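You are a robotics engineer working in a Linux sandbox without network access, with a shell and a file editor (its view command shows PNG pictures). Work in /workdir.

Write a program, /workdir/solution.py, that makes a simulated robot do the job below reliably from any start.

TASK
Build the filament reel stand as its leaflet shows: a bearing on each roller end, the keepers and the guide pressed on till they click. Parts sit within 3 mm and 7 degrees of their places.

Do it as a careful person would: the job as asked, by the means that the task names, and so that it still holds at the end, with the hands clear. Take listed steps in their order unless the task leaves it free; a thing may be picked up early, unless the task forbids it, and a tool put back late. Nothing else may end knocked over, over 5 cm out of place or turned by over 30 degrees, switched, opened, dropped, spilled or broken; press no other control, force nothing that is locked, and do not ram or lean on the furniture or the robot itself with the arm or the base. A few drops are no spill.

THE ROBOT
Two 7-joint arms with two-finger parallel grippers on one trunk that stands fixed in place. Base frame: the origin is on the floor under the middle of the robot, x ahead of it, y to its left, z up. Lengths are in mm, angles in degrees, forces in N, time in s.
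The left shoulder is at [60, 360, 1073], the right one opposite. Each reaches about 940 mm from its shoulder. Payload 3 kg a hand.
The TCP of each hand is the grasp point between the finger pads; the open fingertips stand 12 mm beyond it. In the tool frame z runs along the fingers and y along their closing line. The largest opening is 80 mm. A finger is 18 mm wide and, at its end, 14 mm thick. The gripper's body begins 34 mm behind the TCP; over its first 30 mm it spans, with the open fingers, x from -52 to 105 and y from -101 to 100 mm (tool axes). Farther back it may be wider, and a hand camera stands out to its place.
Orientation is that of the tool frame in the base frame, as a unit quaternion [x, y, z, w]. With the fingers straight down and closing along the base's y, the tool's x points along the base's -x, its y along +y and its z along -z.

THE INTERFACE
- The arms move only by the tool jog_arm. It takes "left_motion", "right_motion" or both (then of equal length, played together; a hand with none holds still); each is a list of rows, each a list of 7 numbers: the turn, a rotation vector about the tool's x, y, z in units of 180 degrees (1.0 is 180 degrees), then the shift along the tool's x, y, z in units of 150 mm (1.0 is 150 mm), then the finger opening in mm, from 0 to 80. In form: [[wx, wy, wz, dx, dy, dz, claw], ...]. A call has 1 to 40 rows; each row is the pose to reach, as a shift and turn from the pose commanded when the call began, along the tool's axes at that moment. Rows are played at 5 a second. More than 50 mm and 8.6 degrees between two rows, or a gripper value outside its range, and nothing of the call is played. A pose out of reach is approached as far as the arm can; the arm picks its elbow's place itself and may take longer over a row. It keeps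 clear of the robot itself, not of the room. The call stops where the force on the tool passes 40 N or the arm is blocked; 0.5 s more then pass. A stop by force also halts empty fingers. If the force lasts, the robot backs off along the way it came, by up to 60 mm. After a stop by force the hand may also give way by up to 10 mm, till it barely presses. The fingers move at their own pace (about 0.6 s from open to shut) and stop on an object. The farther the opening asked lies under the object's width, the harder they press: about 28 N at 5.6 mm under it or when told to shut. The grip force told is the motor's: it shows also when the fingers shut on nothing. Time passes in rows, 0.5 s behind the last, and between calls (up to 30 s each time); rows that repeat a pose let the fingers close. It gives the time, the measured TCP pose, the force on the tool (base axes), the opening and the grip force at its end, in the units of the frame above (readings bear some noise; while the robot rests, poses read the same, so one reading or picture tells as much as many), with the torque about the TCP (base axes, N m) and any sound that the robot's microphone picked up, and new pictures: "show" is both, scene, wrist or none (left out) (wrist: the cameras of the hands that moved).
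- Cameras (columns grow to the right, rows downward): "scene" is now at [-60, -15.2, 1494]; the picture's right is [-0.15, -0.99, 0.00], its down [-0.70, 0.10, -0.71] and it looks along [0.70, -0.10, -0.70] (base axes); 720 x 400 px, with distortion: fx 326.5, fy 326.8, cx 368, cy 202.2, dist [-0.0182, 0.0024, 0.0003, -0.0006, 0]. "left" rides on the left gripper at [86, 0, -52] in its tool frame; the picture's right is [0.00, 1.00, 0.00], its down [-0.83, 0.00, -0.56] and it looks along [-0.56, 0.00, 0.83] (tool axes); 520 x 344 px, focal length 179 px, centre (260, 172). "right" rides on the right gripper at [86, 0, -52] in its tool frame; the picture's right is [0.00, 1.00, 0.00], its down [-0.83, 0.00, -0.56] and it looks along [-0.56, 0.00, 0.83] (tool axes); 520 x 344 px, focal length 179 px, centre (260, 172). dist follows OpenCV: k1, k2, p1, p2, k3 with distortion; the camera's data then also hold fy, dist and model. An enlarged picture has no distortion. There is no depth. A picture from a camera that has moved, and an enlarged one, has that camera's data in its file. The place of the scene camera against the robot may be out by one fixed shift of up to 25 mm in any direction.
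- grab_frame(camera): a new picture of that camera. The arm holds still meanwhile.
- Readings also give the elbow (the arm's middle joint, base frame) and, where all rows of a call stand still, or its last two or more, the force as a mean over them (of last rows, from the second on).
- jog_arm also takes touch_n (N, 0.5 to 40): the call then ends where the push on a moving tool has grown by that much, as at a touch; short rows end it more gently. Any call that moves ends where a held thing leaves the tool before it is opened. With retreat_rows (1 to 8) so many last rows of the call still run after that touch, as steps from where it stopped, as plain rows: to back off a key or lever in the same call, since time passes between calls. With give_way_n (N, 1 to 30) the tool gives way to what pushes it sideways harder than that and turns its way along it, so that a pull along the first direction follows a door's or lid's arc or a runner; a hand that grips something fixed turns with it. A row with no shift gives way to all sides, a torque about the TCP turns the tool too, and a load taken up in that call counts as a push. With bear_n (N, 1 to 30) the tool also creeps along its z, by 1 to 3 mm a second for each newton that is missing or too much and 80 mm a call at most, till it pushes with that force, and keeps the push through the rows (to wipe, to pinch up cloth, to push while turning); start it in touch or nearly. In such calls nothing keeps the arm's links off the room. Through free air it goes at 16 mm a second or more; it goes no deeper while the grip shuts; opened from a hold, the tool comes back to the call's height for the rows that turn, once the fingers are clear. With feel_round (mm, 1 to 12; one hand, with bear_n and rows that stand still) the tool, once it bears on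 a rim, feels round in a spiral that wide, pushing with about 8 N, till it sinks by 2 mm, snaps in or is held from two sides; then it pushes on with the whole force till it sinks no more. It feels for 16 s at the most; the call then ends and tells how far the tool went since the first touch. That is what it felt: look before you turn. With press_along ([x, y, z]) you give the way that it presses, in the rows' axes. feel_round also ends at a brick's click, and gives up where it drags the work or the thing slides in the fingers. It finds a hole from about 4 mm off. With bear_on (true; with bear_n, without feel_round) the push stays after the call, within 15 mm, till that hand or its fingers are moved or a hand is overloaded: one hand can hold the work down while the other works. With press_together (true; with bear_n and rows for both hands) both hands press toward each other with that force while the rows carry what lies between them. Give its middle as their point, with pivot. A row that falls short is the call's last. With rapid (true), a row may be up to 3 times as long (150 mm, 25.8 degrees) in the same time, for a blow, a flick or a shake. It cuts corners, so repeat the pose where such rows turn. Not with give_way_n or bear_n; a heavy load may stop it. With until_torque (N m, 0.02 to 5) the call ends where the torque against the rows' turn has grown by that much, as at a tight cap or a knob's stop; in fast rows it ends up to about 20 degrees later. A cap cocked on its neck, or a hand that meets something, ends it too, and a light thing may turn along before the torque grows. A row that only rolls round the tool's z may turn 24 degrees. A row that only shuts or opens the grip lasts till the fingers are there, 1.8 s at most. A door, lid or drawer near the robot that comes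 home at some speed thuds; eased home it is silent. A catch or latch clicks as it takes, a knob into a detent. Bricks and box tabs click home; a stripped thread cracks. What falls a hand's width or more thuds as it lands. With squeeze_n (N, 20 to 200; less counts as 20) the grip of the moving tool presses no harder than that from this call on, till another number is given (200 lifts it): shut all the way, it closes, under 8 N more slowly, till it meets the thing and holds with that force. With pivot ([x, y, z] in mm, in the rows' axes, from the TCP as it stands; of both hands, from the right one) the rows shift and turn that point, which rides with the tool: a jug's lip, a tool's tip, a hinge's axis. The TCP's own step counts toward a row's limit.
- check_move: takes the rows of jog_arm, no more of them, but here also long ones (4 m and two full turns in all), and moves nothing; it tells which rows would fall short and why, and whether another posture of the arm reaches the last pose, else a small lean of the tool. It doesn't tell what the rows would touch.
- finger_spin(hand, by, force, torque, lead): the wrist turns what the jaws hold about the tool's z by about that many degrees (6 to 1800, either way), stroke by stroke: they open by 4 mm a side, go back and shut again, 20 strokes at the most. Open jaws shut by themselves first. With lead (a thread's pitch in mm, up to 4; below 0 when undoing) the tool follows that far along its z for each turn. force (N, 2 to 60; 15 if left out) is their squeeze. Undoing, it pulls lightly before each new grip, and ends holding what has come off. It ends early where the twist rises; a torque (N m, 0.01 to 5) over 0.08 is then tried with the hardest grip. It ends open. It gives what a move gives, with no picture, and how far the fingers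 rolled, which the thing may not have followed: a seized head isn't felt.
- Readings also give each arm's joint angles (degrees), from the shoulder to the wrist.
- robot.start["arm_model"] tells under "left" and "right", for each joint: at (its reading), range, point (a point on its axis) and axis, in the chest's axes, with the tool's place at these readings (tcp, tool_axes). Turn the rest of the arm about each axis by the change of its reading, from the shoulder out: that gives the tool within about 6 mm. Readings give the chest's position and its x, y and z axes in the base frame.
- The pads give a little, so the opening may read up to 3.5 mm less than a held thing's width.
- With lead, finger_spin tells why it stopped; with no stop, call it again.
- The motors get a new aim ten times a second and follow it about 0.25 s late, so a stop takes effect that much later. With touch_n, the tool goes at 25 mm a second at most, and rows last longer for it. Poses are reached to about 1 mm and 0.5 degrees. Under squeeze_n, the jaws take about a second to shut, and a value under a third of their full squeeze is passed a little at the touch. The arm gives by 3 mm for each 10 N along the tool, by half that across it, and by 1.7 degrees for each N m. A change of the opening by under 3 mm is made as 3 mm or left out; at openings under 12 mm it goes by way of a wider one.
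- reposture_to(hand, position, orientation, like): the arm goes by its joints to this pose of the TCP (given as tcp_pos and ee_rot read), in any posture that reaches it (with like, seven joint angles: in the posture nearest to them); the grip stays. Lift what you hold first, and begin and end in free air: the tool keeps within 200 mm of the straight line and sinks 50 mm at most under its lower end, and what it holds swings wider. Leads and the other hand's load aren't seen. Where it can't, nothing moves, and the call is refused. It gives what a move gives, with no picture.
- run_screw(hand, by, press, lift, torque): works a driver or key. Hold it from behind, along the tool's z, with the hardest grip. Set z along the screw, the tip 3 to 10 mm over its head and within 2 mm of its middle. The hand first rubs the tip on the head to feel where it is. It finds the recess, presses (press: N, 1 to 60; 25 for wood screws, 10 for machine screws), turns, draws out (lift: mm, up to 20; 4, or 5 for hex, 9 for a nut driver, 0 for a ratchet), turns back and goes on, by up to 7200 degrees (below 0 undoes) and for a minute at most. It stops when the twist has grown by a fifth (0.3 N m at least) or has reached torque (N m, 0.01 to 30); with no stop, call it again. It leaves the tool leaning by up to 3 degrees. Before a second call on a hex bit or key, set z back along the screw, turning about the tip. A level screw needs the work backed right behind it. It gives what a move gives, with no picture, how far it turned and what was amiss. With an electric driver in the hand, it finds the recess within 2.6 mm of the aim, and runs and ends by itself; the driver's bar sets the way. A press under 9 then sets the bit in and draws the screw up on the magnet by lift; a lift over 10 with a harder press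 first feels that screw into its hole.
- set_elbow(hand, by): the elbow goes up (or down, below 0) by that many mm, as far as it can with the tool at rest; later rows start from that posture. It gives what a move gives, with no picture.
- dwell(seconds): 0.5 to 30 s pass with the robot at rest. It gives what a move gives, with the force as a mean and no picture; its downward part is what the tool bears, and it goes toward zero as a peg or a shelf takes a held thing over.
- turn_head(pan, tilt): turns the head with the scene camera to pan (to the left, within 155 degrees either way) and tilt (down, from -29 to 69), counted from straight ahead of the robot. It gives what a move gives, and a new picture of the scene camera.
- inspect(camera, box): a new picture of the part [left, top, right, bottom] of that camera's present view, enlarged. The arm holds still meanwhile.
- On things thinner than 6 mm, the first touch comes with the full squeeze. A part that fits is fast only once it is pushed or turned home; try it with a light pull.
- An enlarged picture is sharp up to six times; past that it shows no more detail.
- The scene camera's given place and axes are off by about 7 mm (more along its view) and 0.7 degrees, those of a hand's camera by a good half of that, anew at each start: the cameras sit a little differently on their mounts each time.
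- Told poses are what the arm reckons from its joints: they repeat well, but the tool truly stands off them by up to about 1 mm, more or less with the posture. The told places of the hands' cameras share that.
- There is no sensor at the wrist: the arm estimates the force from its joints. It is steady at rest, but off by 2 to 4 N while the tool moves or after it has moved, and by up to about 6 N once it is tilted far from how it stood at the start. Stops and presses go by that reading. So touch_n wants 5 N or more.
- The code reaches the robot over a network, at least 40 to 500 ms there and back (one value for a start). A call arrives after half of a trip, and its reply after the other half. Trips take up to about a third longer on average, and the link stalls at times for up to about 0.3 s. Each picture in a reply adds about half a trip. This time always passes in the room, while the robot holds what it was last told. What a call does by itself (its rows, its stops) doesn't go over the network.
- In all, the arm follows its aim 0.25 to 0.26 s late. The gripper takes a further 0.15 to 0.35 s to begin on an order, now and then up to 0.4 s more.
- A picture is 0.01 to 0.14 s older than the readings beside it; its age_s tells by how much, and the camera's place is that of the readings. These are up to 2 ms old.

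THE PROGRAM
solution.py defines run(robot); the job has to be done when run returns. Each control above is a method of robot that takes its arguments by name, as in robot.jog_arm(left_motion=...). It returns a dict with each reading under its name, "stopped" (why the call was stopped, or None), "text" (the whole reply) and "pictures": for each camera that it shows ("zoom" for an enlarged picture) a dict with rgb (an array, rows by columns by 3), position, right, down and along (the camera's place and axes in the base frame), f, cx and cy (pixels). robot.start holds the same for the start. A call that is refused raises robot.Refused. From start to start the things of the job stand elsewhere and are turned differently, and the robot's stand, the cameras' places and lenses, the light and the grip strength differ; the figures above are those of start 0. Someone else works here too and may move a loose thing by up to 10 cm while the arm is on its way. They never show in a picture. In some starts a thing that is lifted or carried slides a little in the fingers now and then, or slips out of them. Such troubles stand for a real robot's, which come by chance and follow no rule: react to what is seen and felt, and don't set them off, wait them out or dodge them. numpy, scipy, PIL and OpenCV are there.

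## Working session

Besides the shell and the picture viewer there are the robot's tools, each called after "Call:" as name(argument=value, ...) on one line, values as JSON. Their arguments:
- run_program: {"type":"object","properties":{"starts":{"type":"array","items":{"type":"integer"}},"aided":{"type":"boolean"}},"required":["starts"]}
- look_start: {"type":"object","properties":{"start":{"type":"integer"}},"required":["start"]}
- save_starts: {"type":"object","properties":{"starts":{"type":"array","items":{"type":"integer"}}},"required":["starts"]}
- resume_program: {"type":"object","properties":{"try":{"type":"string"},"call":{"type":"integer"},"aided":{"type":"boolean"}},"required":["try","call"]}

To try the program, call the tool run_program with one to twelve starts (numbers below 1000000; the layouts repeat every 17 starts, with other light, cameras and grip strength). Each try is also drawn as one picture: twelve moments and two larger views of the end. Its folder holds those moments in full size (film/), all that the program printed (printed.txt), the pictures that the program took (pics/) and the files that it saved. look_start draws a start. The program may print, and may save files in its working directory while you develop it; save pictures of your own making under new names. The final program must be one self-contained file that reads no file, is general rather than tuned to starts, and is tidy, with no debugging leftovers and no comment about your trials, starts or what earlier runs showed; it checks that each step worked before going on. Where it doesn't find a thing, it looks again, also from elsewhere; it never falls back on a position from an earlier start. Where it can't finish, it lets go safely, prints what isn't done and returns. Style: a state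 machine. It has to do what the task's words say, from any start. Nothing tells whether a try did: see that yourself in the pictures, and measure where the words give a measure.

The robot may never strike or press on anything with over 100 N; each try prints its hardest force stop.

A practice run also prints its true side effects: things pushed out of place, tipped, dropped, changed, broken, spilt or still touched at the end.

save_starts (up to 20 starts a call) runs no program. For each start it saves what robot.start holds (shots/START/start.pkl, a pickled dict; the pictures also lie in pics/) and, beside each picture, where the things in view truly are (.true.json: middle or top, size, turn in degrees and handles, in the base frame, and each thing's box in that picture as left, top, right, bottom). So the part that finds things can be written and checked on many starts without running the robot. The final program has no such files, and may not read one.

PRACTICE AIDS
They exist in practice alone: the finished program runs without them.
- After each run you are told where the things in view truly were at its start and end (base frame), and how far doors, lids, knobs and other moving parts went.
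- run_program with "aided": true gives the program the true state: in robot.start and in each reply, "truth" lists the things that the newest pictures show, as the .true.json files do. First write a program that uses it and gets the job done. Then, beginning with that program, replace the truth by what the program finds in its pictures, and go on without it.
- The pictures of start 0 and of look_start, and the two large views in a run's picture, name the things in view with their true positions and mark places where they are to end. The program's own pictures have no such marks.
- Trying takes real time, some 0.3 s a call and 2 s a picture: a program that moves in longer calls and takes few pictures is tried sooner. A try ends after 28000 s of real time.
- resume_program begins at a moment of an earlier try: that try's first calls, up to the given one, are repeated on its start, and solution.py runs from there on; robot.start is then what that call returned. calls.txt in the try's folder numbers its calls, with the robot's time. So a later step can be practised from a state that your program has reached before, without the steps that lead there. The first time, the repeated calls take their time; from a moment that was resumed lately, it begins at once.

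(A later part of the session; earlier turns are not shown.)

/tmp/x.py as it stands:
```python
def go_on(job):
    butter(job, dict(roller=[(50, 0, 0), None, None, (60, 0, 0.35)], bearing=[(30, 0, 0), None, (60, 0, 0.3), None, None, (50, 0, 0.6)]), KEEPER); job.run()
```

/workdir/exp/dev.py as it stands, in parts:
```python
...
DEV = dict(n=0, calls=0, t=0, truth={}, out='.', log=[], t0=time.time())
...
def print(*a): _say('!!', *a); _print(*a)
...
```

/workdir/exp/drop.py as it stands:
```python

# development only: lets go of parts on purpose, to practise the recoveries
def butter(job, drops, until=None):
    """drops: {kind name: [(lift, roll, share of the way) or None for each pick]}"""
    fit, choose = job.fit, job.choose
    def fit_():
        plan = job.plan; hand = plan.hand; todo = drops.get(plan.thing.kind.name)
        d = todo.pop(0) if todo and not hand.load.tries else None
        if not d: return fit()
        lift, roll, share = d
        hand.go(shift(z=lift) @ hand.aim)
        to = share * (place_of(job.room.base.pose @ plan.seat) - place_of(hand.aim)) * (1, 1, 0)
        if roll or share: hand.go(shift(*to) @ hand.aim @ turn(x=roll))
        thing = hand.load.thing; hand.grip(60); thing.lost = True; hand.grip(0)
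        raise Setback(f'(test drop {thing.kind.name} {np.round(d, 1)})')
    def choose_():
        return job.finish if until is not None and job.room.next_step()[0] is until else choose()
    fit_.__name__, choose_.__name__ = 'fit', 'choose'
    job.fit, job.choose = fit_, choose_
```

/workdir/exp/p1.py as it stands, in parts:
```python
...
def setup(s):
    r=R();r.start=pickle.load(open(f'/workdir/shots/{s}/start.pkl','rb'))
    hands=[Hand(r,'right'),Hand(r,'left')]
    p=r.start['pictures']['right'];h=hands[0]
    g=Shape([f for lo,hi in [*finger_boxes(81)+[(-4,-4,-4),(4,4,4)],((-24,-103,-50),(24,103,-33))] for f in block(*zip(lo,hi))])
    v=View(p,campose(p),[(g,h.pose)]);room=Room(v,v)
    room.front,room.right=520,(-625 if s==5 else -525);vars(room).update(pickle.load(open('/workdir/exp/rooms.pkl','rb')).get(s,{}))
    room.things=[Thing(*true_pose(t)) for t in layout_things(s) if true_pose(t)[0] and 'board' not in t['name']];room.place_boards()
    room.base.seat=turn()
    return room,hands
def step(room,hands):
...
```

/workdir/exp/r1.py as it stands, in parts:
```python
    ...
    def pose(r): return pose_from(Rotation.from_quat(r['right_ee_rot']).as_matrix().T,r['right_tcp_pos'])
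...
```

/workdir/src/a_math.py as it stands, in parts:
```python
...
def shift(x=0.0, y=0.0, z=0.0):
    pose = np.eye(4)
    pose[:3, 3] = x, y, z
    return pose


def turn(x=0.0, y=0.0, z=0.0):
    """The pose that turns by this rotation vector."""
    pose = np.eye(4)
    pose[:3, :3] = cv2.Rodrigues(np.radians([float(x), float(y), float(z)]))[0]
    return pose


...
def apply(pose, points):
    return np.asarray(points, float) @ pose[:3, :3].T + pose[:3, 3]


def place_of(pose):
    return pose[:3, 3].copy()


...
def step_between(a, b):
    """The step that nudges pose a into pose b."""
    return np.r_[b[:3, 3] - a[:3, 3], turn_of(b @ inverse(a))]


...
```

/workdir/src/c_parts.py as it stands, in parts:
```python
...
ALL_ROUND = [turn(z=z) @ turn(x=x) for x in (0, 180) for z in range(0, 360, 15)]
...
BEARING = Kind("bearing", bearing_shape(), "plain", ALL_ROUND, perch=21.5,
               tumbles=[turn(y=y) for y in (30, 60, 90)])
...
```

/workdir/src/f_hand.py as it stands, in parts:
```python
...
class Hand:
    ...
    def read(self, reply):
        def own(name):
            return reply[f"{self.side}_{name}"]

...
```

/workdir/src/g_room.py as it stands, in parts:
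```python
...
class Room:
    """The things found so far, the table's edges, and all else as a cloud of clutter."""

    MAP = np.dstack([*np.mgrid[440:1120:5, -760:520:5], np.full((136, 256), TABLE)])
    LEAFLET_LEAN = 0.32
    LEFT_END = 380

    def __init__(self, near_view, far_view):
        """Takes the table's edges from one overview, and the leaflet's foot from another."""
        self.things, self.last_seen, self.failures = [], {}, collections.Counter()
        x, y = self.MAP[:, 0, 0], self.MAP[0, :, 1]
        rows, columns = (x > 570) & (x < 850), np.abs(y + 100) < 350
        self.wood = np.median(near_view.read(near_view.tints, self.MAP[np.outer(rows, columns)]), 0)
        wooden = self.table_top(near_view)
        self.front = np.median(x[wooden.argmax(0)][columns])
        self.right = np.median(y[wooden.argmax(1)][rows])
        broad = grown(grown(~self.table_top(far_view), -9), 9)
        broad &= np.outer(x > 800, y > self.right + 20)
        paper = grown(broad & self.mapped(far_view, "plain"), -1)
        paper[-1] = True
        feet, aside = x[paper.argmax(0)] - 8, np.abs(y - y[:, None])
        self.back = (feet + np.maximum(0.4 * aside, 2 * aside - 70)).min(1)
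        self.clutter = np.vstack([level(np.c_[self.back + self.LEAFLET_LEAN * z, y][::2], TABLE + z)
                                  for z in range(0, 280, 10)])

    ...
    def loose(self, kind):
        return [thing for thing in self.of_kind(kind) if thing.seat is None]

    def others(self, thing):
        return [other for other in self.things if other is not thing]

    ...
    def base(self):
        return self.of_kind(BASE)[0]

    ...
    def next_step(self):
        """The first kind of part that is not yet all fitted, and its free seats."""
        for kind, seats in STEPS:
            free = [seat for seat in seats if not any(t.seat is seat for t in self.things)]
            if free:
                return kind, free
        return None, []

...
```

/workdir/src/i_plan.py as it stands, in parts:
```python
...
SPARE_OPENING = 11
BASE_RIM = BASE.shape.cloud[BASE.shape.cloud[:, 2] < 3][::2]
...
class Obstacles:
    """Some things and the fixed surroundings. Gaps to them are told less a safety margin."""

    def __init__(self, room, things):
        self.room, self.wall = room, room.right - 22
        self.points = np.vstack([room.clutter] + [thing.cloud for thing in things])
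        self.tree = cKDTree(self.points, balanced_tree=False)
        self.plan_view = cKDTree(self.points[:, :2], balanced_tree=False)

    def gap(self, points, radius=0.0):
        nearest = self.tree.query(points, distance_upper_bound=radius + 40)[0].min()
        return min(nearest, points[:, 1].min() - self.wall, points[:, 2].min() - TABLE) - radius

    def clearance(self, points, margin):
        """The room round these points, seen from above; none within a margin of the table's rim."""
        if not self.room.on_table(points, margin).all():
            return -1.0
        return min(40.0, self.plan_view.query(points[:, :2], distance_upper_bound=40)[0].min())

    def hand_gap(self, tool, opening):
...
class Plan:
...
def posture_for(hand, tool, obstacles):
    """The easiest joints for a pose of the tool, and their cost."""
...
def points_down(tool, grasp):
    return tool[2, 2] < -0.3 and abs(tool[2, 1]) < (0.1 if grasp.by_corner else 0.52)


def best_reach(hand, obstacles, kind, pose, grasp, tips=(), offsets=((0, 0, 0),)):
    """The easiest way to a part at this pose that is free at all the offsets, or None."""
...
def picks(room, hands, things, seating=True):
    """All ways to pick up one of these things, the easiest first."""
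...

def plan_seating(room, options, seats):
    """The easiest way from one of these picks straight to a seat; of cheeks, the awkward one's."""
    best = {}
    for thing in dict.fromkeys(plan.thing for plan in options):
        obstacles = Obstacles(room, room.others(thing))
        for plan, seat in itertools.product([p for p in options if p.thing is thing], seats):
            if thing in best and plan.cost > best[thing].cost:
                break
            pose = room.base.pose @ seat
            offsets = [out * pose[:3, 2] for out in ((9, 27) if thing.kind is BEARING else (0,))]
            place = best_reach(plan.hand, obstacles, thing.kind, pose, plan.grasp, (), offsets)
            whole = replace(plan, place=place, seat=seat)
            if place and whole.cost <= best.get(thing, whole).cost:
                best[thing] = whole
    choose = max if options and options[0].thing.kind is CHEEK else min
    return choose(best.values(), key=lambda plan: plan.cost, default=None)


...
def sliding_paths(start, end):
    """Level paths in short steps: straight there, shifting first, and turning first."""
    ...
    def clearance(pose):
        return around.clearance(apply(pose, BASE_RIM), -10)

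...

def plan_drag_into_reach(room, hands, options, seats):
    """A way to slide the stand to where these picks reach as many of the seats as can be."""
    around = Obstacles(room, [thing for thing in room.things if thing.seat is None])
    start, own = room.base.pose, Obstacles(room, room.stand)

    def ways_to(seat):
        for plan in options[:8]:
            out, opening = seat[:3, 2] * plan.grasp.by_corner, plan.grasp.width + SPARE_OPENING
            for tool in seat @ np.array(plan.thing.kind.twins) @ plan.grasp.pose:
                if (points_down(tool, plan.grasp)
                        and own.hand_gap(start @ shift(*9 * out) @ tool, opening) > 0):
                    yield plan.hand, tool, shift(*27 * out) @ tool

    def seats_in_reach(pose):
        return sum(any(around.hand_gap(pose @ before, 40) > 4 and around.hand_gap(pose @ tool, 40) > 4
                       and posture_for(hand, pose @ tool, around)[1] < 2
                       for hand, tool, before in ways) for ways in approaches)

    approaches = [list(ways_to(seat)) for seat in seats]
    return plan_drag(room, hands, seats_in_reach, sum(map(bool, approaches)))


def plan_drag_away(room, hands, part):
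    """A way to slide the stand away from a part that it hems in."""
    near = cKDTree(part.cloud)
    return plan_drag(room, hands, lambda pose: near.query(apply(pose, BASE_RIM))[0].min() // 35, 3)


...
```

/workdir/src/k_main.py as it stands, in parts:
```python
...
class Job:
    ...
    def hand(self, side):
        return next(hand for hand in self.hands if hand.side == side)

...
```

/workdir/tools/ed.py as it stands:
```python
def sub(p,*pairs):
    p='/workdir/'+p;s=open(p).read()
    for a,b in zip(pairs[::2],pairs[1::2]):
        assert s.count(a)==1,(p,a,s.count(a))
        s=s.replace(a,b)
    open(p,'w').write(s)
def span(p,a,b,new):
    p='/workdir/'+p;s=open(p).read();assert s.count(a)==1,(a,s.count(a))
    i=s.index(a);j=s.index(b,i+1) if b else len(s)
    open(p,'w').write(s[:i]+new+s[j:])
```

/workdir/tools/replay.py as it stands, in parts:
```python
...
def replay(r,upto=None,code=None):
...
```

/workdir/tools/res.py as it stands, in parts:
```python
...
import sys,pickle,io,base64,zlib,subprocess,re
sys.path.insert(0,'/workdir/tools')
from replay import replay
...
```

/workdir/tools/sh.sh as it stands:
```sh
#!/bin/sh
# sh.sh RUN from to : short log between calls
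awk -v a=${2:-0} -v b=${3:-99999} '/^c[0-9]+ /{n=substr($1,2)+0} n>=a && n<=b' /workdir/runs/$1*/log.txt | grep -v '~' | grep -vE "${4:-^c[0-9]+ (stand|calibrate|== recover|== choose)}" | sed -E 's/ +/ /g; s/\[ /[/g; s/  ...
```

```bash
cd /workdir && cat > exp/p3.py <<'E'
exec(open('/workdir/exp/p1.py').read())
room,hands=setup(12)
for i in range(6): print(step(room,hands))
kind,seats=room.next_step();parts=room.loose(kind)
options=picks(room,hands,parts)
print([(p.hand.side,round(p.cost,1)) for p in options])
print(room.base.pose, [place_of(s) for s in seats])
import matplotlib
E
cat >> exp/p3.py <<'E'
E
sed -i '$d' exp/p3.py
cat >> exp/p3.py <<'E'
old=plan_drag
def plan_drag(room,hands,merit,enough):
    start=room.base.pose
    print('start merit',merit(start),'enough',enough)
    around = Obstacles(room, [thing for thing in room.things if thing.seat is None])
    cl=lambda pose: around.clearance(apply(pose, BASE_RIM), -10)
    print('clear',cl(start))
    goals = [shift(x, y, start[2, 3]) @ turn(z=yaw) for x in range(588, 790, 22) for y in range(-330, 140, 18) for yaw in range(0, 360, 15)]
    g=[p for p in goals if cl(p)>12]
    print(len(g),collections.Counter(merit(p) for p in g))
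    for p in g:
        if merit(p)>0: print(step_between(start,p)[[0,1,5]].round(),merit(p),[round(min(map(cl,path)),1) for path in sliding_paths(start,p)])
    return old(room,hands,merit,enough)
print(plan_drag_into_reach(room,hands,options,seats) is not None)
im=np.full((700,1300,3),255,np.uint8)
for t in room.things:
    for p in t.cloud: cv2.circle(im,(int(500-p[1]),int(1120-p[0])),1,(255,0,0) if t.seat is not None else (0,0,0),-1)
for p in room.clutter[room.clutter[:,2]<745]: cv2.circle(im,(int(500-p[1]),int(1120-p[0])),1,(0,0,255),-1)
cv2.imwrite('/workdir/view/a.png',cv2.resize(im,None,fx=.6,fy=.6,interpolation=cv2.INTER_AREA))
E
python exp/p3.py | head -60
```

```text
 chR20/4
 chR0/0
 roL0/0
 roL30/12
 beL55/4
 beR60/6
[('right', np.float64(1.8)), ('left', np.float64(1.8)), ('left', np.float64(1.8)), ('right', np.float64(2.7)), ('left', np.float64(2.7)), ('left', np.float64(2.7)), ('right', np.float64(3.0)), ('left', np.float64(3.0)), ('left', np.float64(3.0)), ('right', np.float64(3.5)), ('right', np.float64(5.1))]
[[   0.1     0.99    0.    718.17]
 [  -0.99    0.1     0.   -107.6 ]
 [   0.      0.      1.    740.  ]
 [   0.      0.      0.      1.  ]] [array([-55. ,  50.4,  33.6]), array([55. , 50.4, 33.6])]
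start merit 0 enough 0
clear 40.0
1088 Counter({0: 1088})
False
```

View /workdir/view/a.png

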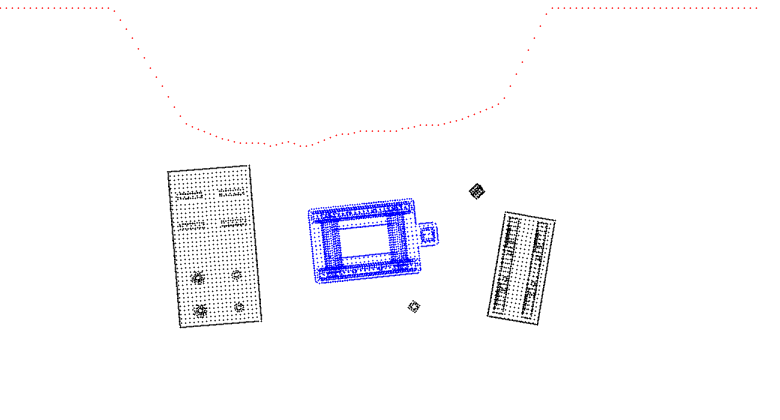

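```bash
cd /workdir && cat tools/ed.py && python - <<'E'
import sys; sys.path.insert(0,'tools')
from ed import *
sub('src/i_plan.py','''    """Some things and the fixed surroundings. Gaps to them are told less a safety margin."""

    def __init__(self, room, things):
        self.room, self.wall = room, room.right - 22
        self.points = np.vstack([room.clutter] + [thing.cloud for thing in things])''','''    """Some things and the fixed surroundings. Gaps to them are told less a safety margin."""

    def __init__(self, room, things, with_leaflet=True):
        self.room, self.wall = room, room.right - 22
        self.points = np.vstack([room.leaflet] * with_leaflet + [thing.cloud for thing in things])''')
sub('src/i_plan.py','Obstacles(room, room.stand)','Obstacles(room, room.stand, with_leaflet=False)')
sub('src/g_room.py','self.clutter =','self.leaflet =')
sub('src/g_room.py','''The things found so far, the table's edges, and all else as a cloud of clutter.''','''The things found so far, the table's edges, and the leaflet that stands behind the kit.''')
import pickle
d=pickle.load(open('exp/rooms.pkl','rb'))
for v in d.values():
    if 'clutter' in v: v['leaflet']=v.pop('clutter')
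pickle.dump(d,open('exp/rooms.pkl','wb'))
E
grep -n clutter src/*.py exp/p*.py; sed -i 's/room.clutter/room.leaflet/g' exp/p3.py; timeout 300 python exp/p1.py 12 13 15 16 1
```

```text
def sub(p,*pairs):
    p='/workdir/'+p;s=open(p).read()
    for a,b in zip(pairs[::2],pairs[1::2]):
        assert s.count(a)==1,(p,a,s.count(a))
        s=s.replace(a,b)
    open(p,'w').write(s)
def span(p,a,b,new):
    p='/workdir/'+p;s=open(p).read();assert s.count(a)==1,(a,s.count(a))
    i=s.index(a);j=s.index(b,i+1) if b else len(s)
    open(p,'w').write(s[:i]+new+s[j:])
exp/p3.py:25:for p in room.clutter[room.clutter[:,2]<745]: cv2.circle(im,(int(500-p[1]),int(1120-p[0])),1,(0,0,255),-1)
12 (877): chR20/4 chR0/0 roL0/0 roL30/12 beL55/4 beR60/6 DRAG[-42  12  69] beL60/6 SETR0/2[ 670 -220  743] DRAG[-66   0  15] beR50/8 keR0/0 keR0/0 poR0/1 guR0/0 38s
13 (892): chR26/6 chR0/0 roL0/0 DRAG[-31  -6  14] roL20/3 beL55/4 beR60/6 beR60/7 DRAG[-22 -36   0] beL55/6 keR0/0 keR0/1 poR0/0 guR30/3 25s
15 (942): chR26/8 chR0/0 roL0/0 roR25/8 beR55/4 beR55/4 beL60/4 DRAG[ -5 -25   5] beL55/6 keR0/0 keR10/2 poR10/1 guR30/5 18s
16 (897): chR20/5 chR0/0 roL0/0 DRAG[-4 28 62] roL20/3 beR55/4 beR55/4 beL55/4 DRAG[  0 -36   0] beL60/4 keR0/0 keR0/0 poR10/1 guR30/5 25s
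1 (892): chR17/3 chR0/0 roL0/0 roL20/2 beL55/3 beR55/4 DRAG[-28 -16 -94] beR55/4 beR50/5 keR0/0 keR0/0 poR0/0 guR0/0 20s
```

```bash
cd /workdir && sed -i 's/if merit(p)>0/if merit(p)>1/' exp/p3.py && python exp/p3.py | tail -n +12 | awk 'NR<5 || NR%4==0' | head -70
```

```text
start merit 0 enough 2
clear 40.0
1088 Counter({0: 500, 1: 386, 2: 202})
[-130.   30.  174.] 2 [np.float64(0.1), -1.0, np.float64(0.4)]
[-108.  -78.  159.] 2 [np.float64(0.4), -1.0, np.float64(0.8)]
[-108.  -78.   24.] 2 [np.float64(0.2), np.float64(0.6), np.float64(0.2)]
[-108.  -42.   -6.] 2 [np.float64(0.2), np.float64(1.1), np.float64(0.4)]
[-108.   48.  144.] 2 [np.float64(11.8), -1.0, np.float64(16.8)]
[-86. -78.  99.] 2 [np.float64(0.4), np.float64(0.1), np.float64(0.2)]
[ -86.   12. -141.] 2 [np.float64(0.3), -1.0, np.float64(6.0)]
[-86.  30. 144.] 2 [np.float64(1.1), np.float64(0.9), np.float64(12.9)]
[-86.  48. 114.] 2 [np.float64(29.8), np.float64(12.3), np.float64(11.9)]
[ -86.   66. -111.] 2 [np.float64(2.4), -1.0, np.float64(6.6)]
[-64.  30. 159.] 2 [np.float64(9.5), np.float64(7.0), np.float64(16.4)]
[-64.  30. -51.] 2 [np.float64(0.6), np.float64(0.1), np.float64(0.3)]
[ -64.   66. -111.] 2 [np.float64(6.7), np.float64(5.9), np.float64(6.6)]
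[-42.  12. 144.] 2 [np.float64(7.9), np.float64(3.2), np.float64(19.3)]
[-42.  30. 159.] 2 [np.float64(18.1), np.float64(17.9), np.float64(20.7)]
[-42.  48.  99.] 2 [np.float64(39.3), np.float64(25.6), np.float64(23.0)]
[ -42.   48. -141.] 2 [np.float64(6.9), np.float64(16.0), np.float64(6.0)]
[ -42.   66. -126.] 2 [np.float64(10.7), np.float64(7.6), np.float64(6.2)]
[-20.  12. 144.] 2 [np.float64(18.5), np.float64(16.7), np.float64(23.0)]
[-20.  30. 144.] 2 [np.float64(27.3), np.float64(30.7), np.float64(23.0)]
[-20.  30. -81.] 2 [np.float64(8.9), np.float64(13.6), np.float64(5.7)]
[-20.  66.  99.] 2 [np.float64(38.7), np.float64(9.3), np.float64(23.0)]
[  2. -60.  99.] 2 [np.float64(3.3), np.float64(1.3), np.float64(15.1)]
[  2. -24. 114.] 2 [np.float64(13.9), np.float64(10.6), np.float64(23.2)]
[  2.  -6. 129.] 2 [np.float64(21.2), np.float64(20.4), np.float64(23.1)]
[  2.  12. 159.] 2 [np.float64(28.1), np.float64(31.9), np.float64(22.9)]
[  2.  30. 144.] 2 [np.float64(36.7), 40.0, np.float64(23.0)]
[  2.  48. 129.] 2 [np.float64(32.6), np.float64(29.0), np.float64(23.1)]
[   2.   48. -141.] 2 [np.float64(16.4), np.float64(29.0), np.float64(6.0)]
[  2.  66. -81.] 2 [np.float64(28.4), np.float64(11.1), np.float64(5.7)]
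[ 24. -78.  99.] 2 [np.float64(13.4), np.float64(0.2), np.float64(23.0)]
[ 24. -60. 114.] 2 [np.float64(16.9), np.float64(6.5), np.float64(23.2)]
[  24.  -42. -171.] 2 [np.float64(4.0), np.float64(6.6), np.float64(6.7)]
[  24.  -24. -171.] 2 [np.float64(7.6), np.float64(13.1), np.float64(6.7)]
[ 24.  -6. 144.] 2 [np.float64(31.8), np.float64(36.4), np.float64(23.0)]
[ 24.  12. 144.] 2 [np.float64(38.2), np.float64(33.0), np.float64(23.0)]
[  24.   30. -141.] 2 [np.float64(18.5), 40.0, np.float64(6.0)]
[  24.   48. -111.] 2 [np.float64(25.8), np.float64(30.7), np.float64(6.6)]
[  24.   66. -111.] 2 [np.float64(30.0), np.float64(12.8), np.float64(6.6)]
[ 46. -78. 114.] 2 [np.float64(22.8), np.float64(0.4), np.float64(23.2)]
[ 46. -42. 114.] 2 [np.float64(22.6), np.float64(15.1), np.float64(23.2)]
[ 46. -24. 114.] 2 [np.float64(20.6), np.float64(15.7), np.float64(20.6)]
[ 46.  -6. 129.] 2 [np.float64(22.8), np.float64(14.6), np.float64(23.1)]
[ 46.  12. 114.] 2 [np.float64(13.2), np.float64(11.5), np.float64(13.2)]
[  46.   12. -126.] 2 [np.float64(23.7), np.float64(28.7), np.float64(6.2)]
[  46.   30. -111.] 2 [np.float64(23.3), np.float64(23.0), np.float64(6.6)]
[  46.   48. -111.] 2 [np.float64(16.5), np.float64(16.5), np.float64(6.6)]
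[ 68. -60. 174.] 2 [np.float64(19.3), np.float64(0.2), np.float64(23.0)]
[ 68.  -6. 144.] 2 [np.float64(9.7), np.float64(0.3), np.float64(15.5)]
[ 68.  12. 174.] 2 [np.float64(13.7), -1.0, np.float64(23.0)]
[ 68.  48. 174.] 2 [np.float64(6.0), -1.0, np.float64(17.0)]
```

```bash
cd /workdir && sed -i 's/range(6)/range(8)/; s/if merit(p)>1/if 0/' exp/p3.py && python exp/p3.py | sed 's/np.float64//g'
```

```text
 chR20/4
 chR0/0
 roL0/0
 roL30/12
 beL55/4
 beR60/6
 DRAG[-42  12  69]
 beL60/6
[('right', (1.8)), ('left', (1.8)), ('right', (2.7)), ('left', (2.7)), ('right', (3.0)), ('left', (3.0))]
[[  0.97   0.26   0.   676.  ]
 [ -0.26   0.97   0.   -96.  ]
 [  0.     0.     1.   740.  ]
 [  0.     0.     0.     1.  ]] [array([-55. ,  50.4,  33.6])]
start merit 1 enough 1
clear 36.92537128389837
1088 Counter({0: 682, 1: 406})
False
```

```bash
cd /workdir && cat >> exp/p3.py <<'E'
around = Obstacles(room, [thing for thing in room.things if thing.seat is None]); own=Obstacles(room, room.stand, with_leaflet=False); al=Obstacles(room, room.others(parts[0]))
start=room.base.pose;seat=seats[0]
for plan in options:
    out, opening = seat[:3, 2] * plan.grasp.by_corner, plan.grasp.width + SPARE_OPENING
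    for i,tool in enumerate(seat @ np.array(plan.thing.kind.twins) @ plan.grasp.pose):
        if points_down(tool, plan.grasp):
            print(plan.hand.side,i,np.round([own.hand_gap(start @ shift(*k * out) @ tool, opening) for k in (9,27)]+[around.hand_gap(start @ shift(*k * out) @ tool, 40) for k in (0,27)]+[posture_for(plan.hand,start@tool,o)[1] for o in (around,al)],1), (start@tool)[:3,2].round(2))
E
python exp/p3.py | tail -n +18
```

```text
right 12 [ 5.  22.9 -0.6 -3.5  2.3  2.3] [-0.15 -0.55 -0.82]
right 36 [-3.5 -3.5  1.8 25.5  0.   0. ] [ 0.15  0.55 -0.82]
left 12 [ 5.  22.9 -0.6 -3.5  0.   0. ] [-0.15 -0.55 -0.82]
left 36 [-3.5 -3.5  1.8 25.5  2.9  2.9] [ 0.15  0.55 -0.82]
right 12 [ 4.9 15.4 -3.5 -3.5  inf  inf] [-0.17 -0.62 -0.77]
right 36 [-3.5 -3.5 -3.1 15.4  0.   0. ] [ 0.17  0.62 -0.77]
left 12 [ 4.9 15.4 -3.5 -3.5  0.   0. ] [-0.17 -0.62 -0.77]
left 36 [-3.5 -3.5 -3.1 15.4  3.6  3.6] [ 0.17  0.62 -0.77]
right 12 [ 5.  23.   5.1  5.1  1.8  1.8] [-0.13 -0.48 -0.87]
right 36 [-3.5 -3.5  4.3 30.   0.   0. ] [ 0.13  0.48 -0.87]
left 12 [ 5.  23.   5.1  5.1  0.   0. ] [-0.13 -0.48 -0.87]
left 36 [-3.5 -3.5  4.3 30.   2.2  2.2] [ 0.13  0.48 -0.87]
```

```bash
cd /workdir && python - <<'E'
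import sys; sys.path.insert(0,'tools')
from ed import *
span('src/i_plan.py','def plan_drag_into_reach','def plan_drag_away','''def plan_drag_into_reach(room, hands, options, seats):
    """A way to slide the stand to where these picks reach as many of the seats as can be."""
    around = Obstacles(room, [thing for thing in room.things if thing.seat is None])
    start, own = room.base.pose, Obstacles(room, room.stand, with_leaflet=False)

    def ways_to(seat):
        for plan in options[:8]:
            offsets, opening = run_up(plan.thing.kind, seat), plan.grasp.width + SPARE_OPENING
            for tool in seat @ np.array(plan.thing.kind.twins) @ plan.grasp.pose:
                tools = [shift(*offset) @ tool for offset in offsets]
                if points_down(tool, plan.grasp) and own.hand_gap(start @ tools[0], opening) > 0:
                    yield plan.hand, [tool, *tools]

    def seats_in_reach(pose):
        return sum(any(all(around.hand_gap(pose @ tool, 40) > 4 for tool in tools)
                       and posture_for(hand, pose @ tools[0], around)[1] < 2
                       for hand, tools in ways) for ways in approaches)

    approaches = [list(ways_to(seat)) for seat in seats]
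    return plan_drag(room, hands, seats_in_reach, sum(map(bool, approaches)))


''')
sub('src/i_plan.py','''            offsets = [out * pose[:3, 2] for out in ((9, 27) if thing.kind is BEARING else (0,))]
            place = best_reach(plan.hand, obstacles, thing.kind, pose, plan.grasp, (), offsets)
''','''            place = best_reach(plan.hand, obstacles, thing.kind, pose, plan.grasp,
                               offsets=run_up(thing.kind, pose))
''','''def plan_seating(''','''def run_up(kind, seat):
    """The offsets from a seat at which the hand has to be free: bearings come from the side."""
    return [out * seat[:3, 2] for out in ((9, 18, 27) if kind is BEARING else (0,))]


def plan_seating(''')
E
tools/b.sh exp/dev.py exp/drop.py /tmp/x.py; timeout 300 python exp/p1.py 12 13 9
```

```text
12 (877): chR20/4 chR0/0 roL0/0 roL30/12 beL55/4 beR60/6 DRAG[  2  12 -81] beR55/4 beR55/7 keR0/0 keR0/0 poR0/0 guR0/0 21s
13 (892): chR26/6 chR0/0 roL0/0 DRAG[-31  -6  14] roL20/3 beL55/4 beR60/6 beR60/7 DRAG[-22 -36   0] beL55/6 keR0/0 keR0/1 poR0/0 guR30/3 26s
9 (982): chR0/0 chR0/0 roL0/1 roL10/1 beR60/5 DRAG[ 49  -3 -76] beL55/3 beR55/4 beR50/5 keR0/0 keR0/0 poL0/0 guR0/0 24s
```

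Call:
run_program(starts=[8,11])

```text
start 8: the program ran to its end; ended at 670 s after 416 calls; force stops 0; side effects: none; picture: runs/032_start8/film.png
truly, at the start (base frame, mm): reel stand base middle [660.0, -119.0, 751.0], turned -169.0 degrees; side cheek middle [829.0, -80.0, 764.0], turned -69.0 degrees; side cheek middle [724.0, -261.0, 764.0], turned -18.0 degrees; reel roller middle [747.0, 179.0, 770.0], turned -91.0 degrees; black-sealed bearing middle [580.0, 179.0, 761.0], turned -91.0 degrees; black-sealed bearing middle [579.0, 115.0, 761.0], turned -91.0 degrees; reel roller middle [746.0, 109.0, 770.0], turned -91.0 degrees; black-sealed bearing middle [635.0, 178.0, 761.0], turned -91.0 degrees; black-sealed bearing middle [634.0, 114.0, 761.0], turned -91.0 degrees; guide post middle [862.0, -247.0, 767.0], turned -151.0 degrees; bearing keeper middle [767.0, -352.0, 761.0], turned 2.0 degrees; bearing keeper middle [768.0, -400.0, 761.0], turned 2.0 degrees; filament guide middle [836.0, -292.0, 754.0], turned -153.0 degrees; roller parts board middle [685.0, 145.0, 752.0], turned -91.0 degrees; keeper board middle [767.0, -378.0, 750.0], turned -88.0 degrees
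truly, at the end (base frame, mm): reel stand base middle [659.0, -150.0, 751.0], turned -180.0 degrees; side cheek middle [675.0, -102.0, 771.0], turned 0.0 degrees; side cheek middle [676.0, -199.0, 772.0], turned -180.0 degrees; reel roller middle [730.0, -151.0, 774.0], turned -180.0 degrees; black-sealed bearing middle [620.0, -100.0, 773.0], turned 0.0 degrees; black-sealed bearing middle [731.0, -202.0, 773.0], turned -180.0 degrees; reel roller middle [621.0, -152.0, 774.0], turned -180.0 degrees; black-sealed bearing middle [730.0, -100.0, 773.0], turned -179.0 degrees; black-sealed bearing middle [621.0, -202.0, 773.0], turned -179.0 degrees; guide post middle [862.0, -247.0, 767.0], turned -151.0 degrees; bearing keeper middle [767.0, -352.0, 761.0], turned 2.0 degrees; bearing keeper middle [768.0, -400.0, 761.0], turned 2.0 degrees; filament guide middle [836.0, -292.0, 754.0], turned -153.0 degrees
Setback: (test drop roller [50  0  0])
Setback: (test drop bearing [30  0  0])
Setback: (test drop bearing [60.   0.   0.3])
Setback: (test drop bearing [50.   0.   0.6])
Not done, still to be fitted: 2 x keeper, 1 x post, 1 x guide
real 862s cpu 76s

start 11: the program ran to its end; ended at 2661 s after 1553 calls; force stops 0; side effects: none; picture: runs/032_start11/film.png
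truly, at the start (base frame, mm): reel stand base middle [694.0, -91.0, 751.0], turned 2.0 degrees; side cheek middle [848.0, -117.0, 764.0], turned -85.0 degrees; side cheek middle [640.0, -216.0, 764.0], turned -11.0 degrees; reel roller middle [819.0, 183.0, 770.0], turned -95.0 degrees; black-sealed bearing middle [653.0, 195.0, 761.0], turned -95.0 degrees; black-sealed bearing middle [647.0, 131.0, 761.0], turned -95.0 degrees; reel roller middle [813.0, 113.0, 770.0], turned -95.0 degrees; black-sealed bearing middle [708.0, 190.0, 761.0], turned -95.0 degrees; black-sealed bearing middle [702.0, 126.0, 761.0], turned -95.0 degrees; guide post middle [555.0, -348.0, 767.0], turned -77.0 degrees; bearing keeper middle [739.0, -316.0, 761.0], turned -6.0 degrees; bearing keeper middle [734.0, -363.0, 761.0], turned -6.0 degrees; filament guide middle [769.0, -184.0, 754.0], turned 86.0 degrees; roller parts board middle [755.0, 153.0, 752.0], turned -95.0 degrees; keeper board middle [736.0, -341.0, 750.0], turned -96.0 degrees; sun gear middle [827.0, 408.0, 780.0], turned -90.0 degrees
truly, at the end (base frame, mm): 
Setback: (test drop roller [50  0  0])
Setback: (test drop bearing [30  0  0])
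Setback: (test drop bearing [60.   0.   0.3])
Setback: the fingers did not close well on the bearing
Setback: the bearing left the right hand
Setback: the bearing left the right hand
Not done, still to be fitted: 1 x bearing, 2 x keeper, 1 x post, 1 x guide
real 3614s cpu 609s
```

```bash
cd /workdir; grep -E '==|!!' runs/032_start11/log.txt | grep -v choose | cut -c1-120 | head -80
```

```text
c0 == start t0
c9 == survey t8
c24 == take cheek right at[ 848. -118.  775.] lean17 cost3.8 seat[ 0. 48.  8.] t10
c30 == fit t28
c42 == take cheek right at[ 641. -216.  775.] lean0 cost0.1 seat[ -0. -48.   8.] t45
c49 == fit t58
c61 == take roller left at[813. 112. 773.] lean10 cost1.2 seat[-55.    0.   33.6] t77
c71 == fit t99
!! Setback: (test drop roller [50  0  0])
c74 == recover t104
c79 == survey t109
c88 == take roller left at[814. 112. 773.] lean10 cost1.2 seat[-55.    0.   33.6] t121
c97 == fit t144
c108 == take roller left at[819. 181. 773.] lean20 cost3.0 seat[55.   0.  33.6] t162
c116 == fit t175
c127 == take bearing right at[701. 121. 776.] lean55 cost3.4 seat[-55.  -50.4  33.6] t191
c142 == fit t215
!! Setback: (test drop bearing [30  0  0])
c145 == recover t219
c150 == survey t225
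c159 == take bearing right at[646. 126. 776.] lean55 cost3.4 seat[-55.  -50.4  33.6] t237
c172 == fit t260
c190 == take bearing left at[653. 198. 776.] lean55 cost4.2 seat[-55.   50.4  33.6] t284
c205 == fit t307
!! Setback: (test drop bearing [60.   0.   0.3])
c209 == recover t312
c214 == survey t318
c224 == take bearing left at[709. 194. 776.] lean60 cost4.4 seat[-55.   50.4  33.6] t329
c238 == fit t353
c256 == take bearing left at[700. 122. 776.] lean55 cost4.9 seat[55.  50.4 33.6] t376
c271 == fit t396
c289 == take bearing right at[635.  82. 759.] lean48 cost5.4 to[ 670. -220.  743.    0.    0.  120.] t417
c299 == set_down t438
c310 == review t454
c315 == take bearing right at[ 672. -220.  754.] lean0 cost1.6 to[ 670. -220.  743.    0.    0.   60.] t462
c321 == set_down t480
c331 == review t494
c336 == take bearing right at[ 669. -222.  754.] lean0 cost1.6 to[ 670. -220.  743.    0.    0.   90.] t499
c342 == set_down t518
c352 == review t534
c357 == take bearing right at[ 670. -222.  754.] lean0 cost1.6 to[ 670. -220.  743.    0.    0.   90.] t539
c363 == set_down t558
c373 == review t574
c378 == take bearing right at[ 670. -222.  754.] lean0 cost1.6 to[ 670. -220.  743.    0.    0.   90.] t579
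c384 == set_down t595
c394 == review t610
c399 == take bearing right at[ 667. -222.  754.] lean0 cost1.6 to[ 670. -220.  743.    0.    0.   90.] t617
c405 == set_down t638
c415 == review t651
c420 == take bearing right at[ 669. -223.  754.] lean0 cost1.6 to[ 670. -220.  743.    0.    0.   90.] t657
!! Setback: the fingers did not close well on the bearing
c427 == recover t678
c432 == survey t684
c440 == take bearing right at[ 730. -210.  755.] lean10 cost3.7 to[ 670. -220.  743.    0.    0.    0.] t694
c446 == set_down t712
c456 == review t726
c461 == take bearing right at[ 670. -223.  755.] lean10 cost3.6 to[ 670. -220.  743.    0.    0.  180.] t733
c467 == set_down t753
c477 == review t766
c482 == take bearing right at[ 670. -221.  755.] lean10 cost3.6 to[ 670. -220.  743.    0.    0.  -60.] t771
c488 == set_down t792
c498 == review t805
c503 == take bearing right at[ 670. -219.  755.] lean10 cost3.6 to[ 670. -220.  743.    0.    0.  -60.] t814
c509 == set_down t836
c519 == review t850
c524 == take bearing right at[ 671. -218.  755.] lean10 cost3.6 to[ 670. -220.  743.    0.    0.  -60.] t858
c530 == set_down t881
c540 == review t894
c545 == take bearing right at[ 671. -218.  755.] lean10 cost3.6 to[ 670. -220.  743.    0.    0.    0.] t902
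c551 == set_down t922
c561 == review t935
c566 == take bearing right at[ 670. -222.  755.] lean10 cost3.6 to[ 670. -220.  743.   -0.   -0.  -90.] t939
c572 == set_down t956
c582 == review t969
c587 == take bearing right at[ 670. -220.  755.] lean10 cost3.6 to[ 670. -220.  743.    0.    0.   90.] t974
c593 == set_down t992
c603 == review t1006
c608 == take bearing right at[ 669. -222.  755.] lean10 cost3.6 to[ 670. -220.  743.    0.    0.  180.] t1011
c614 == set_down t1028
c624 == review t1041
```

View /workdir/runs/032_start11/film.png

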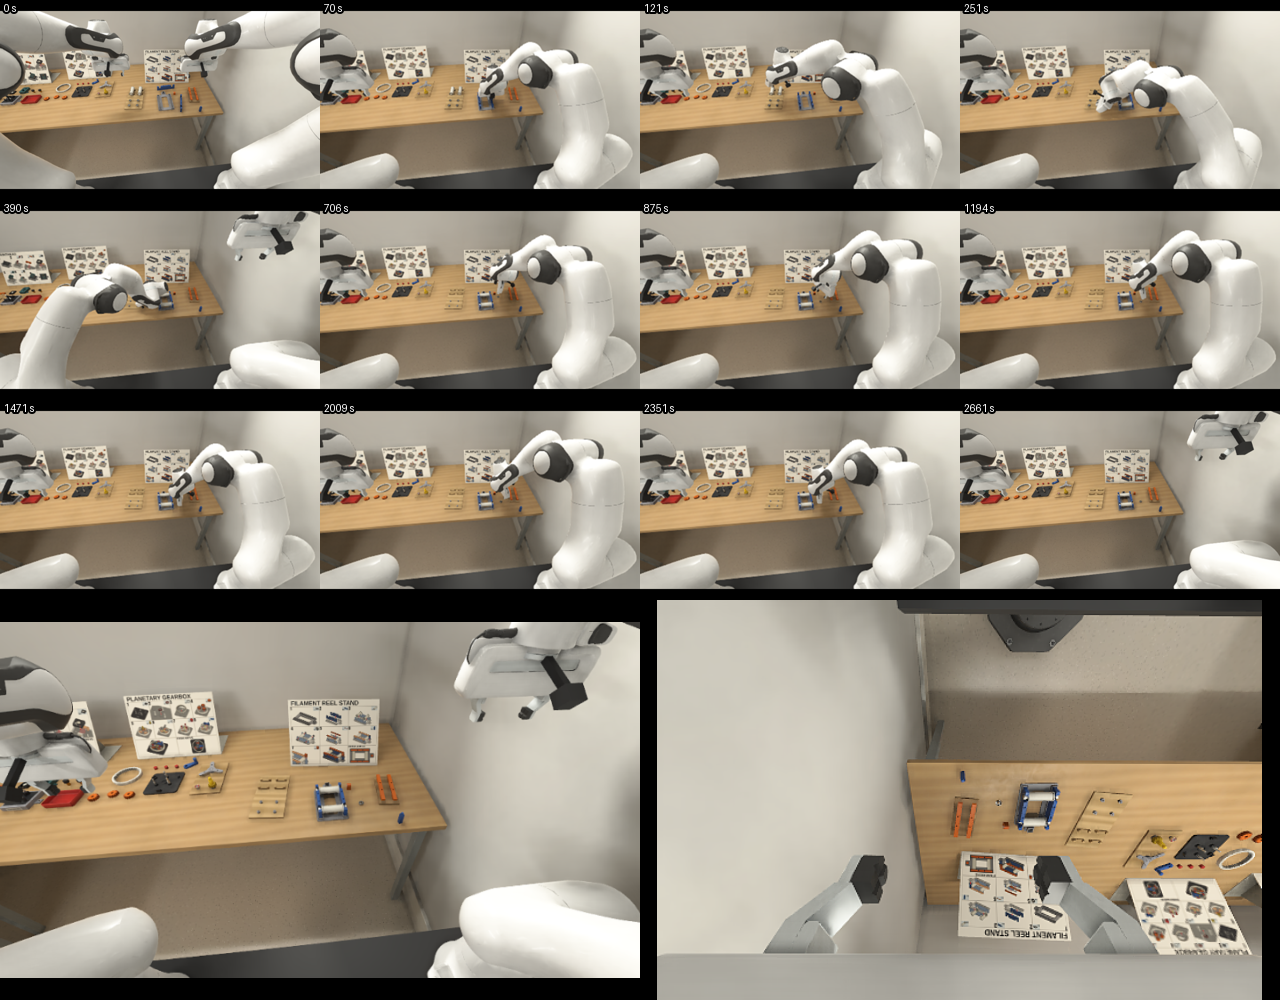

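```bash
cd /workdir && cat tools/replay.py; cat exp/r3.py; tools/sh.sh 032_start11 285 340; grep -E '== (take|drag|rake)|!!' runs/032_start8/log.txt | cut -c1-120
```

```text
import pickle,glob,cv2,os,sys
def folder(r): return sorted(glob.glob('/workdir/runs/'+r+'*'))[0]
class Stop(BaseException): pass
class Fake:
    class Refused(Exception): pass
    def __init__(s,tape,upto): s.start=tape[0];s.tape=tape;s.i=0;s.upto=upto or len(tape)-1
    def __getattr__(s,name):
        def call(**kw):
            s.i+=1
            if s.i>s.upto: raise Stop
            n,k,r=s.tape[s.i]
            if n!=name: print('diverged at',s.i,n,name);raise Stop
            if isinstance(r,str): raise s.Refused(r)
            return dict(r,pictures={k:dict(p,rgb=cv2.imdecode(p['rgb'],1)) for k,p in r['pictures'].items()})
        return call
def replay(r,upto=None,code=None):
    d=folder(r);G={'__name__':'__main__'}
    exec(compile(open(code or d+'/solution.py').read(),code or d+'/solution.py','exec'),G)
    os.makedirs('/tmp/rp',exist_ok=True);G['DEV'].update(keep={},out='/tmp/rp');G['_print']=lambda *a:0
    F=G['Fit'];init=F.__init__
    def wrapped(s,sights,guess,spread,frame=None,covers=(),*a,**k): s.dev=sights[-1][1],covers;s.sights=list(sights);init(s,sights,guess,spread,frame,covers,*a,**k)
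    F.__init__=wrapped
    taped=G['Taped'](Fake(pickle.load(open(d+'/tape.pkl','rb')),upto))
    try: G.get('go_on',G['Job'].run)(G['restore'](taped) if G.get('STATE') else G['Job'](taped))
    except Stop: pass
    return G

def note(*a): pass
def run(robot):
    r=robot.start
    def show(r): print(r['right_tcp_pos'],r['right_wrist_force'],r['right_torque'],(r['stopped'] or '')[:50],[l for l in r['text'].splitlines() if l.startswith('heard')])
    ims=[robot.inspect(camera='right',box=[180,100,340,206])['pictures']['zoom']['rgb']]
    T=shift(674,40,830)@turn(z=90)@DOWN@turn(y=-30)
    T=shift(674,30,800)@turn(z=-90)@DOWN@turn(y=-35)
    try:
        robot.reposture_to(hand='left',position=[674,110,900],orientation=Rotation.from_matrix(T[:3,:3]).as_quat().tolist())
        d=np.array([0,0,-70])@T[:3,:3]/150
        robot.jog_arm(left_motion=[[0,0,0,*(d*k/3),80] for k in (1,2,3)])
        for b in ([130,150,270,243],[250,150,390,243]): ims.append(robot.inspect(camera='left',box=b)['pictures']['zoom']['rgb'][::-1,::-1])
    except robot.Refused as e: print(e)
    cv2.imwrite('m.png',np.hstack(ims)[...,::-1])
    for k in range(9):
        r=robot.jog_arm(right_motion=[[0,0,0,0,0,1.6/150,0]]*2);show(r)
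        if r['stopped']: break
c289 sits bearing #176 s0.85 at[732 -42.6 773] d[0.09 -0.78 -0.23 -0.11 0.05 0.19]
c289 == take bearing right at[635. 82. 759.] lean48 cost5.4 to[670. -220. 743. 0. 0. 120.] t417
c295 locate bearing #177 s0.82 at[634 89.9 749] d[-0.81 0.83 -0.01 0. -0. -1.34]
c299 closed 20.6
c299 == set_down t438
c304 load bearing #178 s0.70 at[669 -221. 786] d[-1.28 0.02 0.46 -0.01 -0.78 -0. ]
c307 stood -0.83
c310 == review t454
c315 spot bearing 1.74 0.8 [672 -219 743] [-0.01 0.01 1. ]
c315 == take bearing right at[672. -220. 754.] lean0 cost1.6 to[670. -220. 743. 0. 0. 60.] t462
c317 locate bearing #189 s0.82 at[672 -218 743] d[-0.11 0.72 -0.03 -0.01 -0.01 -0.08]
c321 closed 20.8
c321 == set_down t480
c325 load bearing #190 s0.67 at[670 -219 787] d[-1.18 0.04 0.92 -0. 0.42 -0. ]
c328 stood -1.24
c331 == review t494
c336 spot bearing 1.77 0.84 [668 -221 743] [0.01 0.01 1. ]
c336 == take bearing right at[669. -222. 754.] lean0 cost1.6 to[670. -220. 743. 0. 0. 90.] t499
c338 locate bearing #201 s0.82 at[668 -221 743] d[-0.11 0.36 -0.04 0.01 0.01 -0.24]
c26 == take cheek right at[828. -80. 775.] lean17 cost3.6 seat[ -0. -48.   8.] t12
c44 == take cheek right at[ 723. -261.  775.] lean0 cost0.1 seat[ 0. 48.  8.] t51
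c63 == take roller left at[745. 109. 773.] lean0 cost0.2 seat[55.   0.  33.6] t86
!! Setback: (test drop roller [50  0  0])
c92 == take roller left at[746. 110. 773.] lean0 cost0.2 seat[55.   0.  33.6] t135
c109 == take roller left at[747. 179. 773.] lean20 cost2.8 seat[-55.    0.   33.6] t166
c127 == take bearing right at[631. 110. 776.] lean55 cost3.7 seat[55.  50.4 33.6] t196
!! Setback: (test drop bearing [30  0  0])
c158 == take bearing right at[633. 110. 776.] lean55 cost3.6 seat[55.  50.4 33.6] t244
c189 == take bearing left at[580. 183. 776.] lean55 cost4.2 seat[ 55.  -50.4  33.6] t294
!! Setback: (test drop bearing [60.   0.   0.3])
c223 == take bearing left at[636. 182. 776.] lean55 cost4.3 seat[-55.  -50.4  33.6] t343
c254 == take bearing right at[574. 114. 776.] lean55 cost4.5 seat[-55.   50.4  33.6] t390
c291 == take bearing right at[604.  66. 758.] lean44 cost5.8 to[690.   5. 743.   0.   0.   0.] t443
c315 == take bearing right at[691.   4. 754.] lean0 cost1.7 to[670.   5. 743.   0.   0. 150.] t489
c336 == drag cheek right at[668. -68. 783.] lean0 cost0.0 to[ 676. -150.  740.   -0.   -0.  180.] t536
c347 == take bearing left at[665.   7. 758.] lean50 cost6.6 seat[ 55.  -50.4  33.6] t564
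!! Setback: (test drop bearing [50.   0.   0.6])
c382 == take bearing left at[640. -56. 758.] lean50 cost5.2 seat[ 55.  -50.4  33.6] t613
!! Not done, still to be fitted: 2 x keeper, 1 x post, 1 x guide
```

```bash
cd /workdir && cat > exp/r5.py <<'E'
import sys; sys.path.insert(0,'/workdir/tools')
from replay import *
G=replay('032_start11',315); globals().update(G)
job=DEV['job'];room=job.room;hands=job.hands
kind,seats=room.next_step();parts=room.loose(kind);th=parts[0]
print(th.pose)
options=picks(room,hands,parts);print([(p.hand.side,round(float(p.cost),1)) for p in options])
ob=Obstacles(room,room.others(th))
for g in BEARING.grasps[:3]:
  for i,tw in enumerate(ALL_ROUND):
    tool=th.pose@tw@g.pose
    if points_down(tool,g):
        gp=[ob.hand_gap(shift(z=z)@tool,33) for z in (0,20)]
        if min(gp)>-2: print(g.cost,i,np.round(gp,1),[round(float(posture_for(h,tool,ob)[1]),1) for h in hands],tool[:3,2])
for t in room.things: print(t.kind.name,t.middle)
E
python exp/r5.py
```

```text
(no output)
```

```bash
cd /workdir && sed -i 's/globals().update(G)/G.pop("print");globals().update(G)/' exp/r5.py && python exp/r5.py
```

```text
[[  -0.92   -0.39   -0.    672.27]
 [   0.39   -0.92    0.   -219.61]
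 [  -0.      0.      1.    743.4 ]
 [   0.      0.      0.      1.  ]]
[]
cheek [ 680.02 -140.71  771.7 ]
cheek [677.2  -44.75 771.68]
post [ 554.89 -349.02  766.99]
keeper [ 739.01 -316.21  761.19]
keeper [ 734.08 -363.94  761.19]
guide [ 768.64 -184.15  753.9 ]
base [695.55 -92.23 752.28]
roller [733.59 -91.11 773.72]
bearing [ 625.12 -144.72  773.76]
bearing [622.15 -43.97 773.75]
roller board [754.49 152.19 752.  ]
keeper board [ 736.37 -341.7   750.25]
roller [623.63 -94.35 773.75]
bearing [732.1  -40.73 773.71]
bearing [ 672.27 -219.61  743.4 ]
```

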